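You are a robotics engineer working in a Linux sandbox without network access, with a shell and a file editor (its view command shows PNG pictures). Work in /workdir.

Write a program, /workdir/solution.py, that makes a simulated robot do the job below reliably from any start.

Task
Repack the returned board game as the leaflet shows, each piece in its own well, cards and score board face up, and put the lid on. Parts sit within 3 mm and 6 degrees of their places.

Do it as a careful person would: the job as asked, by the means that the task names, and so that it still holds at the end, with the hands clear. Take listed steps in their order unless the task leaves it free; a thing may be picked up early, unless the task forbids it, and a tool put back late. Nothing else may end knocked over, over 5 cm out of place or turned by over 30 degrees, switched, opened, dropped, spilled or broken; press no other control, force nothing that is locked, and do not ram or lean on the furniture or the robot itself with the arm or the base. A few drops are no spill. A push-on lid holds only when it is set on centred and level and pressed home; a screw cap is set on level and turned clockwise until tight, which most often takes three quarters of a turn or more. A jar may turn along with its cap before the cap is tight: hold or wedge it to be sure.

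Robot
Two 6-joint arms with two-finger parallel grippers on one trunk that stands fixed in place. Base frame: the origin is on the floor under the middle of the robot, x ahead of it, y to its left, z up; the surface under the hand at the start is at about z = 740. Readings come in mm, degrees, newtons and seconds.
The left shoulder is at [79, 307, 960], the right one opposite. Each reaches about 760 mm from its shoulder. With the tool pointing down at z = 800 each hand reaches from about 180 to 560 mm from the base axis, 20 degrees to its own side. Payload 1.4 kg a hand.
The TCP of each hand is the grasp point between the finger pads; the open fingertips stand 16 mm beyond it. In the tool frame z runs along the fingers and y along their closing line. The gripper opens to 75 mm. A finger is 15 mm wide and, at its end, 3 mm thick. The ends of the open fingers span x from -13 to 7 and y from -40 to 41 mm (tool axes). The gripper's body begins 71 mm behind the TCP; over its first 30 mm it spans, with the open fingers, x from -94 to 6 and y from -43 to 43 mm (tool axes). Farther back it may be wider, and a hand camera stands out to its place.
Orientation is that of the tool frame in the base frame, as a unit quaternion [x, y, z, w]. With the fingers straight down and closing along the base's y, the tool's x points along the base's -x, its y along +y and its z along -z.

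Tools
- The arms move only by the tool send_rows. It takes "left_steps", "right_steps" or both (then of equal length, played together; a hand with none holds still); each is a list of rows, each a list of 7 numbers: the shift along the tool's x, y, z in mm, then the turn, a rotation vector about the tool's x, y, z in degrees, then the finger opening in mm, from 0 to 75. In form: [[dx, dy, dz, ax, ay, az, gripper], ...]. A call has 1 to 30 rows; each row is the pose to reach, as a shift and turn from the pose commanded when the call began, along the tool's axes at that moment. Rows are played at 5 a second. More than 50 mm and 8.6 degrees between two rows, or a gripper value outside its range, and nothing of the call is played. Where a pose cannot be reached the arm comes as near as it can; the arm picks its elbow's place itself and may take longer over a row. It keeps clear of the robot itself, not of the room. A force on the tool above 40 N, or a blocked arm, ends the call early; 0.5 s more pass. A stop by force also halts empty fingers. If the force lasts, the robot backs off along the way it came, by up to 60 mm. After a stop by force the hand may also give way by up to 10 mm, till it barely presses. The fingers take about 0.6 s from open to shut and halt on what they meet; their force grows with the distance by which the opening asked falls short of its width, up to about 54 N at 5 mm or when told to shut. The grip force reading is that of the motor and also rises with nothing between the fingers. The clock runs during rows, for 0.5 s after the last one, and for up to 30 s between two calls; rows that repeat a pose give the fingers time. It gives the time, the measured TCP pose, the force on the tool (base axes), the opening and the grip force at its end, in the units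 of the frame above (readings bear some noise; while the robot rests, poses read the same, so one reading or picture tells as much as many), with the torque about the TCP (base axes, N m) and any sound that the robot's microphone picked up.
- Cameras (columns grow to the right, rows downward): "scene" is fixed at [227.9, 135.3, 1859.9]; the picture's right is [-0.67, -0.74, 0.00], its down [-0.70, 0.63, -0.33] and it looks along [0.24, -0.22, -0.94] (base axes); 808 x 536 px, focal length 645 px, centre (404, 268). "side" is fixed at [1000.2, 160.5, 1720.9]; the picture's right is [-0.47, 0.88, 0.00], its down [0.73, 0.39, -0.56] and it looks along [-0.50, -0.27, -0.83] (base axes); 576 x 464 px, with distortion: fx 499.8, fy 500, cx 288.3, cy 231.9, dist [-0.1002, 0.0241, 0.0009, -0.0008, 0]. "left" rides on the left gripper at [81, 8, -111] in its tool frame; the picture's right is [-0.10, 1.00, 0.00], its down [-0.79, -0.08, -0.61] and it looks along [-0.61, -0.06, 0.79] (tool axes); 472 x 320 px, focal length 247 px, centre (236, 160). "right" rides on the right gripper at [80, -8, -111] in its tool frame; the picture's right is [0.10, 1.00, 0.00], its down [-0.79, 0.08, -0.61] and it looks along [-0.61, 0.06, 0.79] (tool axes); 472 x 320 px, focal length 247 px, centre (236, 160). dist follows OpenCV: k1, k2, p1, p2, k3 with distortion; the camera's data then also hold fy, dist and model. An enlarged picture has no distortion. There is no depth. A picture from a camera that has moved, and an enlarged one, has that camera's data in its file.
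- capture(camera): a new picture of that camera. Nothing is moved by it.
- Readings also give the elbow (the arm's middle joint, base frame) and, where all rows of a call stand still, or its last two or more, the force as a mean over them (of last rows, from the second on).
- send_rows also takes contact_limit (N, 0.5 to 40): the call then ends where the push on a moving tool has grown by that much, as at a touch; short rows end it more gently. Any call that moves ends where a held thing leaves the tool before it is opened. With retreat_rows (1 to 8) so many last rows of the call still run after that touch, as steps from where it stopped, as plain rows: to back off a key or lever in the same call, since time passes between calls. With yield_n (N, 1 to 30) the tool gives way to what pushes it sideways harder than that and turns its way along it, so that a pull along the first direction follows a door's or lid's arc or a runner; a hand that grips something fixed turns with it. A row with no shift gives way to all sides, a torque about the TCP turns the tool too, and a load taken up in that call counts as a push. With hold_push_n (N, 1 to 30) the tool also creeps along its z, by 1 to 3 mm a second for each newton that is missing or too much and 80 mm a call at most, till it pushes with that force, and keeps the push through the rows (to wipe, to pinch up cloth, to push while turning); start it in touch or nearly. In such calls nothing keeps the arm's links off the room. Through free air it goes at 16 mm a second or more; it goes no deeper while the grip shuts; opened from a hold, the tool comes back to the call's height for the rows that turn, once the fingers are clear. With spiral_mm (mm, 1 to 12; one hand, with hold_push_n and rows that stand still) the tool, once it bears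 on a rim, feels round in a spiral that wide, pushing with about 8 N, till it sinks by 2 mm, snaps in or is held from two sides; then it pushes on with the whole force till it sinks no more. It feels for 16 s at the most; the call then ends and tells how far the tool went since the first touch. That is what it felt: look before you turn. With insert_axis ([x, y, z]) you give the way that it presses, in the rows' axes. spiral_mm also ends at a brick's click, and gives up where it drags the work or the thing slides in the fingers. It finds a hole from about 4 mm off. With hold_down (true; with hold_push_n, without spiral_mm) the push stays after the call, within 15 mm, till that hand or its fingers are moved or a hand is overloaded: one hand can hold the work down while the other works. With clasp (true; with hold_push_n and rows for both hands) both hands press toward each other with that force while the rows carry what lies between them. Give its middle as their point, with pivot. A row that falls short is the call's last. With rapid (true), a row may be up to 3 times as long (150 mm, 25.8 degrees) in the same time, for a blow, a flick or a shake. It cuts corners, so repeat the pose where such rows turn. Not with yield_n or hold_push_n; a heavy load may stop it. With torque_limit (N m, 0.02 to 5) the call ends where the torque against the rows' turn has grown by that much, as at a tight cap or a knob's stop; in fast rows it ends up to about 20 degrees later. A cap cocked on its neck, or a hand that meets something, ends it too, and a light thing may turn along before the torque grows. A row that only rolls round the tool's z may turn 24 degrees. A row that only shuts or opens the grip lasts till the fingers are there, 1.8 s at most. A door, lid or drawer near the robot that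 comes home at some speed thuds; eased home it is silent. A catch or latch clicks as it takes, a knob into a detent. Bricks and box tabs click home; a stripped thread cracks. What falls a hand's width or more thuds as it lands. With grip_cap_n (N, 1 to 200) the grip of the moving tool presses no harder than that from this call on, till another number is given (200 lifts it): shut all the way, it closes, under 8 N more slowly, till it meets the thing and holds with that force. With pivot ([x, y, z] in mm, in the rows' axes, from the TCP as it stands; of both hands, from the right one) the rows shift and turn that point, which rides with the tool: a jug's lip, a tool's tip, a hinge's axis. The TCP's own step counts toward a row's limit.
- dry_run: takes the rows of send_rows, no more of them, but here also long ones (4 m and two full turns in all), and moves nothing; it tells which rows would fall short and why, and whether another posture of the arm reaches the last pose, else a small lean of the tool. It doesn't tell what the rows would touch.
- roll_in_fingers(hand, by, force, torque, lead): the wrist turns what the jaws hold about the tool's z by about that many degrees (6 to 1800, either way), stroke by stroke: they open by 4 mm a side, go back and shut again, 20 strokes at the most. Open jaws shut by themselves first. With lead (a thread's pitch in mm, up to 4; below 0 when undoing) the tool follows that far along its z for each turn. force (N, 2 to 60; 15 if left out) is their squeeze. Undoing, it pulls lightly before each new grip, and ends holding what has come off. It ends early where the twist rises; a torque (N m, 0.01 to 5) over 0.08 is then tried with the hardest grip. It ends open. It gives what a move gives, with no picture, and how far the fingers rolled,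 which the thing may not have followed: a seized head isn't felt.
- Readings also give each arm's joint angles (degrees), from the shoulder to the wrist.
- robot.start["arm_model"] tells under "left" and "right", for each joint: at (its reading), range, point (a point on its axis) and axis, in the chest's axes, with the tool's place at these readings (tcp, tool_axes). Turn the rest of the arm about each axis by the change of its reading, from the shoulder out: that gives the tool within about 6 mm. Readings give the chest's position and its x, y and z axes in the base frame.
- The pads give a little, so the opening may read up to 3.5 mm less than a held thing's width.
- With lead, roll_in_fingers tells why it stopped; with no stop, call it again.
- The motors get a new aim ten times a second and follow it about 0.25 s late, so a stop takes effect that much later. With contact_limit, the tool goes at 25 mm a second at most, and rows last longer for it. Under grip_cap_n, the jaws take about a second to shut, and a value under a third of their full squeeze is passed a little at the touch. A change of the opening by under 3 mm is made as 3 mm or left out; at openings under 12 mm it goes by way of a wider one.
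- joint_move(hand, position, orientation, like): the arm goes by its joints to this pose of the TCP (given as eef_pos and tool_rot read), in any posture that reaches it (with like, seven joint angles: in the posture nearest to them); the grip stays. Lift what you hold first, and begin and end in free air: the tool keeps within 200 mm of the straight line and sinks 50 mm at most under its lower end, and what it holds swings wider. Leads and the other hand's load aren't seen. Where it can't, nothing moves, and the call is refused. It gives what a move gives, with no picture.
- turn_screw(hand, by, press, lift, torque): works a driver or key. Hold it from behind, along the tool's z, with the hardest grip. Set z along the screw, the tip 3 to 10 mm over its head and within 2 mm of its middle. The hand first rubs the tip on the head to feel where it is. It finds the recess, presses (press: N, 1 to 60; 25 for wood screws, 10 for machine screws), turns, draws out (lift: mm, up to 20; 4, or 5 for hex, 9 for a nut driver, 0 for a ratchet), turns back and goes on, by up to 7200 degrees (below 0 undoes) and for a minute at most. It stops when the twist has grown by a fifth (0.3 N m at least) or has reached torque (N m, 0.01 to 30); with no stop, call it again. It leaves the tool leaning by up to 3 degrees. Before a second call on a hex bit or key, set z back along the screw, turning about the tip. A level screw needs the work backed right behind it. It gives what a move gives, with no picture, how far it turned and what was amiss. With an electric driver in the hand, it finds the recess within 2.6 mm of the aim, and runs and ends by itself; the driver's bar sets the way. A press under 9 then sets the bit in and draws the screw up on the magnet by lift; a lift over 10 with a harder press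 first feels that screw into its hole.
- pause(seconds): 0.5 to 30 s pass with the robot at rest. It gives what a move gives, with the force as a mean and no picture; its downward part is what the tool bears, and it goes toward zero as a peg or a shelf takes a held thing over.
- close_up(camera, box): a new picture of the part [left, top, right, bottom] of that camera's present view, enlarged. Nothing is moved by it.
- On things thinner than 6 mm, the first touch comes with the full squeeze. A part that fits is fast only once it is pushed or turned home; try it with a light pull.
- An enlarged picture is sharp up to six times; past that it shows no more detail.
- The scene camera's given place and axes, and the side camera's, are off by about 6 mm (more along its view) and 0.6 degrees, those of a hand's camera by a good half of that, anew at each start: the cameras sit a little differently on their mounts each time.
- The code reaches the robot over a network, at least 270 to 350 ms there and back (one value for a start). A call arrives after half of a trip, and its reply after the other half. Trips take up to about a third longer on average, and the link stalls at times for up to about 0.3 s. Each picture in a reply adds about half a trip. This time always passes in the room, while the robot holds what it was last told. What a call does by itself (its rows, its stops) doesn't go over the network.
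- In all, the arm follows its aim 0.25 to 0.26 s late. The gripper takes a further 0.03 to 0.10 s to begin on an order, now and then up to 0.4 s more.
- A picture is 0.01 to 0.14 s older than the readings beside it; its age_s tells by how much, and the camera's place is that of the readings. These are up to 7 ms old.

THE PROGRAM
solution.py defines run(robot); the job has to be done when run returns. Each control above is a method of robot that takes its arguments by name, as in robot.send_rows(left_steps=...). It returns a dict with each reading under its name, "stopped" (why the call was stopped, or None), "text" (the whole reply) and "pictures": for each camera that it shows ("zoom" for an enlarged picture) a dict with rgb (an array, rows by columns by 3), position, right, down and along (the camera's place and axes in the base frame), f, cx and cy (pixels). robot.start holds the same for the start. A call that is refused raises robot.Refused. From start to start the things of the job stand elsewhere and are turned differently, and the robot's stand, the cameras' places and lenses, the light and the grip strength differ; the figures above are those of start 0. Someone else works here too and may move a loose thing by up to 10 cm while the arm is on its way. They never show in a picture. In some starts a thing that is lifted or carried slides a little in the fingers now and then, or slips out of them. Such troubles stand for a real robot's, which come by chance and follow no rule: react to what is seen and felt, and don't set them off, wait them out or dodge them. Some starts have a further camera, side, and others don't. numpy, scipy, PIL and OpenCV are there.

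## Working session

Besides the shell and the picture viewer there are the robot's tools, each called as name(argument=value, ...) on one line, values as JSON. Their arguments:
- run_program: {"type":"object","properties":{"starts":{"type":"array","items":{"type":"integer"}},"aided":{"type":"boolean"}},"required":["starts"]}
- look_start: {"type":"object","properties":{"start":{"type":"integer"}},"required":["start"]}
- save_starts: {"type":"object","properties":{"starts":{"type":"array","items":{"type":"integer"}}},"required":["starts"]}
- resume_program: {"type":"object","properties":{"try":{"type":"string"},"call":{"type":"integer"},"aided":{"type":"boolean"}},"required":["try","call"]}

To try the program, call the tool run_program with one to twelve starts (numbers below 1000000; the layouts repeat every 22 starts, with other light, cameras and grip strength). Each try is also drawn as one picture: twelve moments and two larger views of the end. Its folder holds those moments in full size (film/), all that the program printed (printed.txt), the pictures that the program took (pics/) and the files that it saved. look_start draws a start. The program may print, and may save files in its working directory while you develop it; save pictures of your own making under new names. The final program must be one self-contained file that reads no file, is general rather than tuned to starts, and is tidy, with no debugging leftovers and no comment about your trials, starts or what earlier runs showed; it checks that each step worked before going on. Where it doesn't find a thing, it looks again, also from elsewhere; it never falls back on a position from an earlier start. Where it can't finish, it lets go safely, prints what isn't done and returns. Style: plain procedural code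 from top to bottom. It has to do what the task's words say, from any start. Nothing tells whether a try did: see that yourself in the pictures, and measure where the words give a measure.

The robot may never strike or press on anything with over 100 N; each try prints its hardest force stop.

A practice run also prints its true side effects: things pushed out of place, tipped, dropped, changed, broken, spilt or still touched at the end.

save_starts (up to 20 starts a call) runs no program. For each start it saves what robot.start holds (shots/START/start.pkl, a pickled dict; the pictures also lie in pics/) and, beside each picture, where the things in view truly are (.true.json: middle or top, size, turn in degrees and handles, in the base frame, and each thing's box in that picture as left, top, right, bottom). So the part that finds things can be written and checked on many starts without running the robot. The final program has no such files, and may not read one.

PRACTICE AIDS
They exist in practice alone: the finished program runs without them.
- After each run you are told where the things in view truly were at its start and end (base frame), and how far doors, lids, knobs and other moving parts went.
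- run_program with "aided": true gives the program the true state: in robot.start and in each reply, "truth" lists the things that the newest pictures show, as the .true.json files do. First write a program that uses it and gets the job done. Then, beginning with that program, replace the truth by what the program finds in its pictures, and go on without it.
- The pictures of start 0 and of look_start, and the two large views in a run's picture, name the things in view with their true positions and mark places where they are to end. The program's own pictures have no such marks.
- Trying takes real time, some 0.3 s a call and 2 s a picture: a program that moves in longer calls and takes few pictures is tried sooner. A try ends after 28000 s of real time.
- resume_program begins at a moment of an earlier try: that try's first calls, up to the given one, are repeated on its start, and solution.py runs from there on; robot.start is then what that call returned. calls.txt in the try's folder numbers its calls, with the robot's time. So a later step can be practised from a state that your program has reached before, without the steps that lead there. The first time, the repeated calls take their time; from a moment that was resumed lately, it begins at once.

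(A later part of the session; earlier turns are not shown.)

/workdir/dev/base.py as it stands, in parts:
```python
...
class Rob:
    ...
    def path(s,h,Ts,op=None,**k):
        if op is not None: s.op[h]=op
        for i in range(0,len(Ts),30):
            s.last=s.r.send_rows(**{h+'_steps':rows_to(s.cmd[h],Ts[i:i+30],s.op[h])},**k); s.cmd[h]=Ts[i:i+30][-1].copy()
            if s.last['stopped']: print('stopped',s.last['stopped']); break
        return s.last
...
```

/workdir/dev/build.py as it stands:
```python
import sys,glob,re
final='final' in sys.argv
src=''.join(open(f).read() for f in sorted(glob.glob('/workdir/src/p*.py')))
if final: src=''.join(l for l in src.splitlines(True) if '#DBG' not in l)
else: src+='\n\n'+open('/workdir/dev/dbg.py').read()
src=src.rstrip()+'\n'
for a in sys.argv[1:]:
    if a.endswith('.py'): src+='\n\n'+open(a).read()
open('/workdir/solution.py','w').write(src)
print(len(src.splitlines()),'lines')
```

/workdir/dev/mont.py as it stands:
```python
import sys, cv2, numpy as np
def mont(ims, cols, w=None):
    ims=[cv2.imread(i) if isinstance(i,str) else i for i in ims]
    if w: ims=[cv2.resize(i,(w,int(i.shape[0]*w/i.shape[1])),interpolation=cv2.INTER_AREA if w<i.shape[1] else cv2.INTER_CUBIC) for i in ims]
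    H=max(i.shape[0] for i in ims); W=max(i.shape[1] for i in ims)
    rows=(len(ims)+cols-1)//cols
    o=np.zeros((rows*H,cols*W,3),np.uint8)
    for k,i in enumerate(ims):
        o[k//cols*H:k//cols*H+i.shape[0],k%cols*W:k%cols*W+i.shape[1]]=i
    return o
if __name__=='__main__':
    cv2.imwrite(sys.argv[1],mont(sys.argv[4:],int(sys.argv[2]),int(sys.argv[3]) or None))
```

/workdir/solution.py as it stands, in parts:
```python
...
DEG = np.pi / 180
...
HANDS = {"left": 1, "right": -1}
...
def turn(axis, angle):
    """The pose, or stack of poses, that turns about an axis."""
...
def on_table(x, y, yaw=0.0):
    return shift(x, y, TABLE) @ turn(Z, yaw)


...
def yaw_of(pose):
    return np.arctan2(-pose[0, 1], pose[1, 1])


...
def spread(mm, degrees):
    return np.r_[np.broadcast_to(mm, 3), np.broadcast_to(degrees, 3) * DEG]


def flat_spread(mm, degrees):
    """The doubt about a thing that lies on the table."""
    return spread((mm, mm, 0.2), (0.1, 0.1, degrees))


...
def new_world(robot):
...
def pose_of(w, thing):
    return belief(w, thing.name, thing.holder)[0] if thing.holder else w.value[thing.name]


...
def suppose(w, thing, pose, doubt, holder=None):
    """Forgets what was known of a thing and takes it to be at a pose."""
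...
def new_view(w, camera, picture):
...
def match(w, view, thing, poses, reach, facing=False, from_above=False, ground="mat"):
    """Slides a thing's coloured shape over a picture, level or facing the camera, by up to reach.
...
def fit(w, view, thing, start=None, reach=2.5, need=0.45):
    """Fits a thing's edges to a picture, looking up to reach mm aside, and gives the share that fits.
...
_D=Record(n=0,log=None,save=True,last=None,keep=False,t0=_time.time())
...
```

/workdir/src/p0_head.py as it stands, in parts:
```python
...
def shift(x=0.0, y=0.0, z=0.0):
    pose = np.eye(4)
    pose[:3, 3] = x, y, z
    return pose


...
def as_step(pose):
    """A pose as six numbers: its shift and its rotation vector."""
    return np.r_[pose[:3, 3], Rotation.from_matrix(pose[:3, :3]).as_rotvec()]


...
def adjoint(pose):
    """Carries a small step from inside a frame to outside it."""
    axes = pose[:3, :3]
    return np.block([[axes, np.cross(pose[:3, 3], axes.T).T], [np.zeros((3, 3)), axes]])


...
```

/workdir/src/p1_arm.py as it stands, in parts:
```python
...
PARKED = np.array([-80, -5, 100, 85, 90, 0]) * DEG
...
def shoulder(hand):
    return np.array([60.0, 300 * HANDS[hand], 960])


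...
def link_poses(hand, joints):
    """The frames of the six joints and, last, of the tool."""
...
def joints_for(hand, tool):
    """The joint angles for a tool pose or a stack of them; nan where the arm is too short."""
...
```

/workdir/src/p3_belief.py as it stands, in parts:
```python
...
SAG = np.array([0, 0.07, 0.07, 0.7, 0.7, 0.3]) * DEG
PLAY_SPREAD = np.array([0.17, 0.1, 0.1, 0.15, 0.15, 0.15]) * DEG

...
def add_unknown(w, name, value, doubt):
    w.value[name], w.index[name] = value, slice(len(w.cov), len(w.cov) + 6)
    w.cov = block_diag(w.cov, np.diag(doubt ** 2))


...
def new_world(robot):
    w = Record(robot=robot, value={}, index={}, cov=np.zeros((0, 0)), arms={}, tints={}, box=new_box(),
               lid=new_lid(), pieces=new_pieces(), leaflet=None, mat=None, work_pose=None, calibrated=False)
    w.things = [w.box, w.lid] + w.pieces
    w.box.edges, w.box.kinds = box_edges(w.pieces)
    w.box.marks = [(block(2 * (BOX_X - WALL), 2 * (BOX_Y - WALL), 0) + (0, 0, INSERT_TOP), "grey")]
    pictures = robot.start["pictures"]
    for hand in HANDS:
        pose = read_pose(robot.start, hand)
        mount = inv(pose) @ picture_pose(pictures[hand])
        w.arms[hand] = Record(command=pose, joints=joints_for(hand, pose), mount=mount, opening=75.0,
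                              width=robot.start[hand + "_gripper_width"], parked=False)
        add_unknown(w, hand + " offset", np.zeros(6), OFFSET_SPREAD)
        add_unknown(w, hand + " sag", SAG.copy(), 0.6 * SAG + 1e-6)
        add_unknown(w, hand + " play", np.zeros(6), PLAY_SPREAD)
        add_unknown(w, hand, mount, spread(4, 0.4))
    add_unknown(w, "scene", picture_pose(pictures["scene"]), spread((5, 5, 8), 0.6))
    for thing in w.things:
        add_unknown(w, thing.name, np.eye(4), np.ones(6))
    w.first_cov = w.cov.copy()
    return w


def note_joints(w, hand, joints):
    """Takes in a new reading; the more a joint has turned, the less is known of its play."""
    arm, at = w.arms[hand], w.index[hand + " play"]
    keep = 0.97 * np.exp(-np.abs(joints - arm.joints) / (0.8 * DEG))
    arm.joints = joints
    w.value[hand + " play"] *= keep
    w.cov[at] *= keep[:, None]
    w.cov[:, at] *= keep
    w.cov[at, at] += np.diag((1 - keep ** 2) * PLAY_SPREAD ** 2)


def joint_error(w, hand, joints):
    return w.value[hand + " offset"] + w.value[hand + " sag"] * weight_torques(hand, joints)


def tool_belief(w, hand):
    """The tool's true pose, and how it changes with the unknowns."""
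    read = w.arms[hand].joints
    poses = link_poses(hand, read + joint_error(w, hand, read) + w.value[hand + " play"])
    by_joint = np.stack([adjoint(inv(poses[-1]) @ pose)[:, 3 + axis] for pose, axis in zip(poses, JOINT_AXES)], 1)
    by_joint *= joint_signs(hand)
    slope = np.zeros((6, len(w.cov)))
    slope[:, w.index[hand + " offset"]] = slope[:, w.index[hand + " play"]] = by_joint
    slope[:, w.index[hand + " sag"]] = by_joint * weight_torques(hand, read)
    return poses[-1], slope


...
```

```bash
cd /workdir; cat > dev/o2.py <<'EOF'
import sys,pickle,time; sys.path[:0]=['/workdir','/workdir/dev']
from solution import *
import solution as S
S._D.save=False
for s in (9,18):
    d=pickle.load(open(f'runs/007_start{s}/data.pkl','rb')); st=pickle.load(open(f'shots/{s}/start.pkl','rb'))
    w=new_world(Record(start=st))
    t=[t for t in pickle.load(open('dev/layouts.pkl','rb'))[s] if 'box' in t['name']][0]
    suppose(w,w.box,on_table(t['centre'][0]+6,t['centre'][1]-7,(t['yaw']+1)*DEG),flat_spread(10,2))
    V=d['v']
    for p,ks in enumerate((range(0,64,5),range(0,64,5),range(64),range(64))):
      if p: w.cov=w.first_cov.copy(); suppose(w,w.box,pose_of(w,w.box),flat_spread(10,2))
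      for k in ks:
        h,C,r,c=V[k]
        view=new_view(w,h,c); start=None
        if p==0:
            B=pose_of(w,w.box); sc,start=match(w,view,w.box,B@turn(Z,np.array([-4,0,4])*DEG),40)[0]
        sh=fit(w,view,w.box,start,reach=7 if start is not None else 4)
      sd=np.sqrt(np.diag(w.cov))
      print(p,pose_of(w,w.box)[:3,3],round(yaw_of(pose_of(w,w.box))/DEG,2),t['centre'],t['yaw'],sd[w.index['box']]/spread(1,1),[w.value[h+' offset']/DEG for h in HANDS],sd[w.index['left offset']]/DEG)
EOF
python dev/o2.py
```

```text
0 [392.04  40.36 740.04] -173.57 [393.0, 31.0, 764.0] -175.0 [1.16 1.64 0.2  0.09 0.09 0.22] [array([-1.95, -0.84,  0.74,  1.72, -0.11,  1.28]), array([ 1.6 , -1.34,  1.04, -2.55,  1.07,  4.56])] [0.2  0.42 0.47 0.31 0.22 0.44]
1 [389.9   41.63 740.04] -173.47 [393.0, 31.0, 764.0] -175.0 [1.18 1.65 0.2  0.09 0.09 0.22] [array([-1.99, -1.19,  1.33,  1.53, -0.23,  1.36]), array([ 1.86, -1.5 ,  1.28, -2.65,  1.02,  4.73])] [0.2  0.42 0.47 0.32 0.22 0.44]
2 [390.47  39.39 739.98] -173.69 [393.0, 31.0, 764.0] -175.0 [0.64 0.84 0.2  0.07 0.07 0.1 ] [array([-1.72, -0.8 ,  0.81,  1.58, -0.29,  1.52]), array([ 1.55, -1.64,  0.71, -2.03,  0.85,  4.6 ])] [0.1  0.25 0.3  0.17 0.08 0.4 ]
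3 [389.67  38.64 739.91] -173.74 [393.0, 31.0, 764.0] -175.0 [0.64 0.83 0.2  0.07 0.07 0.1 ] [array([-1.67, -0.7 ,  0.69,  1.7 , -0.4 ,  1.53]), array([ 1.51, -1.83,  0.79, -1.89,  0.79,  4.63])] [0.1  0.25 0.3  0.17 0.08 0.4 ]
0 [406.72 -53.45 740.01] 12.01 [413.0, -58.0, 764.0] 11.0 [1.34 1.58 0.2  0.09 0.09 0.26] [array([-0.09,  0.13, -0.58,  2.65,  2.43, -0.07]), array([ 0.76, -0.28, -0.45,  0.86,  0.89,  2.71])] [0.2  0.48 0.48 0.24 0.16 0.45]
1 [406.29 -52.76 740.02] 12.08 [413.0, -58.0, 764.0] 11.0 [1.34 1.58 0.2  0.09 0.09 0.26] [array([-0.15,  0.23, -0.51,  2.75,  2.4 , -0.04]), array([ 0.82, -0.16, -0.55,  0.9 ,  0.84,  2.71])] [0.2  0.48 0.49 0.25 0.16 0.45]
2 [405.32 -51.72 739.98] 12.12 [413.0, -58.0, 764.0] 11.0 [0.72 0.83 0.2  0.07 0.08 0.11] [array([-0.44,  0.06, -0.39,  2.7 ,  2.07, -0.11]), array([ 0.94, -0.11, -0.66,  1.12,  0.71,  2.83])] [0.1  0.3  0.31 0.14 0.09 0.4 ]
3 [404.54 -51.47 739.93] 12.16 [413.0, -58.0, 764.0] 11.0 [0.72 0.83 0.2  0.07 0.08 0.11] [array([-0.46, -0.07, -0.38,  2.8 ,  1.97, -0.08]), array([ 0.97, -0.08, -0.71,  1.23,  0.63,  2.83])] [0.1  0.3  0.31 0.14 0.09 0.4 ]
```

```bash
cd /workdir; python - <<'EOF'
import re
p='src/p3_belief.py'; s=open(p).read()
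s=s.replace("PLAY_SPREAD = np.array([0.17, 0.1, 0.1, 0.15, 0.15, 0.15]) * DEG","LASH = np.array([0.15, 0.06, 0.03, 0.05, 0.09, 0.05]) * DEG\nPLAY_SPREAD = np.array([0.11, 0.08, 0.08, 0.13, 0.13, 0.13]) * DEG")
s=s.replace('''width=robot.start[hand + "_gripper_width"], parked=False)''','''width=robot.start[hand + "_gripper_width"], lead=np.zeros(6), parked=False)''')
s=s.replace('''        add_unknown(w, hand + " play"''','''        add_unknown(w, hand + " lash", LASH.copy(), np.full(6, 0.06 * DEG))
        add_unknown(w, hand + " play"''')
s=s.replace("    arm.joints = joints\n","    arm.lead = np.clip(arm.lead + (joints - arm.joints) / (0.2 * DEG), -1, 1)\n    arm.joints = joints\n")
s=s.replace('''    read = w.arms[hand].joints
    poses = link_poses(hand, read + joint_error(w, hand, read) + w.value[hand + " play"])''','''    read, lead = w.arms[hand].joints, w.arms[hand].lead
    loose = w.value[hand + " play"] - w.value[hand + " lash"] * lead
    poses = link_poses(hand, read + joint_error(w, hand, read) + loose)''')
s=s.replace('''    return poses[-1], slope''','''    slope[:, w.index[hand + " lash"]] = -by_joint * lead
    return poses[-1], slope''')
open(p,'w').write(s)
s=open('dev/o2.py').read()
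s=s.replace("        view=new_view","        w.arms[h].joints=joints_for(h,V[k-1][1]) if k and V[k-1][0]==h else PARKED\n        view=new_view").replace("sd[w.index['left offset']]/DEG","[w.value[h+' lash']/DEG for h in HANDS]")
open('dev/o2.py','w').write(s)
EOF
python dev/build.py; python dev/o2.py; python dev/o1.py | grep rms
```

```text
817 lines
0 [391.72  41.4  740.03] -173.51 [393.0, 31.0, 764.0] -175.0 [1.13 1.6  0.2  0.09 0.09 0.21] [array([-2.06, -0.83,  0.77,  1.73, -0.13,  1.22]), array([ 1.74, -1.42,  0.86, -2.55,  1.04,  4.57])] [array([0.12, 0.06, 0.03, 0.05, 0.11, 0.03]), array([0.12, 0.1 , 0.  , 0.01, 0.07, 0.02])]
1 [389.78  42.62 740.02] -173.4 [393.0, 31.0, 764.0] -175.0 [1.15 1.61 0.2  0.09 0.09 0.21] [array([-2.1 , -1.14,  1.35,  1.55, -0.25,  1.3 ]), array([ 1.97, -1.7 ,  1.02, -2.61,  0.98,  4.71])] [array([0.12, 0.06, 0.03, 0.05, 0.12, 0.02]), array([ 0.11,  0.12, -0.01, -0.01,  0.06,  0.01])]
2 [390.48  39.37 739.96] -173.66 [393.0, 31.0, 764.0] -175.0 [0.62 0.81 0.2  0.07 0.07 0.1 ] [array([-1.78, -0.83,  0.67,  1.69, -0.37,  1.48]), array([ 1.52, -1.73,  0.6 , -1.97,  0.77,  4.53])] [array([ 0.1 ,  0.06, -0.01,  0.05,  0.1 , -0.01]), array([0.14, 0.05, 0.  , 0.01, 0.07, 0.01])]
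3 [389.55  38.76 739.88] -173.71 [393.0, 31.0, 764.0] -175.0 [0.62 0.8  0.2  0.07 0.07 0.1 ] [array([-1.73, -0.78,  0.56,  1.82, -0.48,  1.5 ]), array([ 1.5 , -1.84,  0.7 , -1.83,  0.7 ,  4.57])] [array([ 0.09,  0.05, -0.02,  0.05,  0.1 , -0.01]), array([0.14, 0.05, 0.  , 0.02, 0.07, 0.01])]
0 [406.76 -53.44 740.  ] 12.06 [413.0, -58.0, 764.0] 11.0 [1.29 1.55 0.2  0.09 0.09 0.25] [array([-0.16,  0.02, -0.4 ,  2.37,  2.46,  0.1 ]), array([ 0.82, -0.42, -0.36,  0.8 ,  0.89,  2.69])] [array([0.18, 0.05, 0.04, 0.04, 0.11, 0.08]), array([0.15, 0.06, 0.02, 0.03, 0.04, 0.07])]
1 [406.15 -52.73 740.  ] 12.17 [413.0, -58.0, 764.0] 11.0 [1.28 1.54 0.2  0.09 0.09 0.25] [array([-0.24,  0.26, -0.62,  2.78,  2.37,  0.09]), array([ 0.89, -0.39, -0.38,  0.81,  0.81,  2.66])] [array([0.19, 0.04, 0.04, 0.05, 0.13, 0.08]), array([0.15, 0.07, 0.01, 0.01, 0.02, 0.08])]
2 [405.68 -51.79 739.97] 12.12 [413.0, -58.0, 764.0] 11.0 [0.68 0.8  0.2  0.07 0.07 0.11] [array([-0.47, -0.12, -0.57,  2.77,  2.04, -0.13]), array([ 0.89, -0.11, -0.76,  1.14,  0.7 ,  2.79])] [array([ 0.15,  0.07, -0.  ,  0.02,  0.09,  0.06]), array([ 0.14,  0.06, -0.01,  0.03,  0.06,  0.08])]
3 [404.89 -51.45 739.93] 12.17 [413.0, -58.0, 764.0] 11.0 [0.68 0.8  0.2  0.07 0.07 0.11] [array([-0.51, -0.33, -0.57,  2.91,  1.93, -0.1 ]), array([ 0.93, -0.06, -0.86,  1.28,  0.62,  2.8 ])] [array([ 0.14,  0.07, -0.02,  0.01,  0.08,  0.05]), array([ 0.15,  0.05, -0.02,  0.03,  0.07,  0.09])]
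rms [0.88 0.9  0.74 0.73 0.11 0.12 0.1  1.41] min share 0.8148148148148148
rms [0.91 0.7  0.63 0.5  0.09 0.08 0.1  1.17] min share 0.797244094488189
```

```bash
cd /workdir; cp src/p3_belief.py /tmp/p3.py; python - <<'EOF'
p='src/p3_belief.py'; s=open(p).read()
s=s.replace('''        add_unknown(w, hand + " play"''','''        add_unknown(w, hand + " base", shift(*shoulder(hand)), spread(4, 0.3))
        add_unknown(w, hand + " play"''')
s=s.replace('''    return poses[-1], slope''','''    from_base = shift(*-shoulder(hand)) @ poses[-1]
    slope[:, w.index[hand + " base"]] = adjoint(inv(from_base))
    return w.value[hand + " base"] @ from_base, slope''')
open(p,'w').write(s)
s=open('dev/o2.py').read()
s=s.replace("[w.value[h+' lash']/DEG for h in HANDS]","[as_step(shift(*-shoulder(h))@w.value[h+' base'])/spread(1,1) for h in HANDS]")
open('dev/o2.py','w').write(s)
EOF
python dev/build.py; python dev/o2.py; python dev/o1.py | grep rms
```

```text
820 lines
0 [392.71  34.97 740.01] -174.34 [393.0, 31.0, 764.0] -175.0 [2.9  3.7  0.2  0.1  0.1  0.44] [array([-0.87, -0.4 ,  0.4 ,  1.71, -0.49,  1.56]), array([ 0.99, -0.88,  0.62, -2.7 ,  0.62,  4.77])] [array([ 4.73,  1.49,  0.3 ,  0.2 , -0.33,  0.08]), array([-3.77, -3.61,  1.36, -0.29, -0.5 ,  0.09])]
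1 [391.62  35.33 740.  ] -174.35 [393.0, 31.0, 764.0] -175.0 [2.93 3.7  0.2  0.1  0.1  0.45] [array([-0.79, -0.43,  0.69,  1.54, -0.73,  1.67]), array([ 1.13, -0.8 ,  0.83, -2.97,  0.39,  4.98])] [array([ 4.89,  2.17,  0.56,  0.3 , -0.46,  0.07]), array([-3.89, -4.41,  2.74, -0.43, -0.75,  0.1 ])]
2 [393.47  34.39 740.  ] -174.39 [393.0, 31.0, 764.0] -175.0 [2.79 3.57 0.2  0.09 0.09 0.42] [array([-0.7 , -0.19,  0.35,  1.51, -0.79,  1.8 ]), array([ 0.94, -0.49,  0.23, -2.54,  0.35,  4.82])] [array([ 4.44,  2.26, -0.02,  0.51, -0.74,  0.06]), array([-3.48, -4.35,  3.29, -0.47, -0.72,  0.08])]
3 [393.61  34.2  740.  ] -174.4 [393.0, 31.0, 764.0] -175.0 [2.79 3.57 0.2  0.09 0.09 0.42] [array([-0.69, -0.05,  0.25,  1.53, -0.81,  1.81]), array([ 0.93, -0.4 ,  0.2 , -2.54,  0.36,  4.82])] [array([ 4.41,  2.37,  0.12,  0.53, -0.78,  0.06]), array([-3.47, -4.48,  3.47, -0.46, -0.72,  0.08])]
0 [406.32 -55.97 740.01] 11.71 [413.0, -58.0, 764.0] 11.0 [3.14 3.66 0.2  0.1  0.1  0.46] [array([ 0.16, -0.71,  0.3 ,  2.14,  2.1 ,  0.11]), array([ 0.4 , -0.36, -0.03,  0.55,  0.67,  2.69])] [array([ 3.17, -2.01, -1.54,  0.27, -0.31, -0.01]), array([-1.72,  0.52,  1.62, -0.19, -0.37,  0.04])]
1 [406.31 -55.75 740.01] 11.57 [413.0, -58.0, 764.0] 11.0 [3.11 3.69 0.2  0.1  0.1  0.47] [array([-0.02, -0.72, -0.29,  2.97,  1.95, -0.23]), array([ 0.35, -0.26, -0.09,  0.58,  0.51,  2.79])] [array([ 3.43, -2.53, -3.89,  0.36, -0.29,  0.  ]), array([-2.09,  0.85,  1.71, -0.28, -0.52,  0.03])]
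2 [407.09 -55.7  740.01] 11.63 [413.0, -58.0, 764.0] 11.0 [2.91 3.55 0.2  0.09 0.09 0.42] [array([-0.09, -0.79, -0.35,  2.82,  1.71, -0.24]), array([ 0.28, -0.05, -0.63,  0.98,  0.47,  2.71])] [array([ 3.43, -1.79, -3.07,  0.39, -0.43,  0.01]), array([-2.29, -0.04, -0.25, -0.29, -0.58,  0.03])]
3 [407.   -55.68 740.01] 11.64 [413.0, -58.0, 764.0] 11.0 [2.91 3.55 0.2  0.09 0.09 0.42] [array([-0.08, -0.9 , -0.36,  2.88,  1.67, -0.22]), array([ 0.29,  0.09, -0.72,  1.02,  0.46,  2.72])] [array([ 3.47, -1.73, -3.18,  0.38, -0.48,  0.01]), array([-2.45, -0.25, -0.26, -0.27, -0.63,  0.03])]
rms [0.89 0.69 0.7  0.41 0.09 0.09 0.08 1.08] min share 0.8160676532769556
rms [0.91 0.64 0.57 0.38 0.09 0.08 0.07 0.99] min share 0.7980392156862746
```

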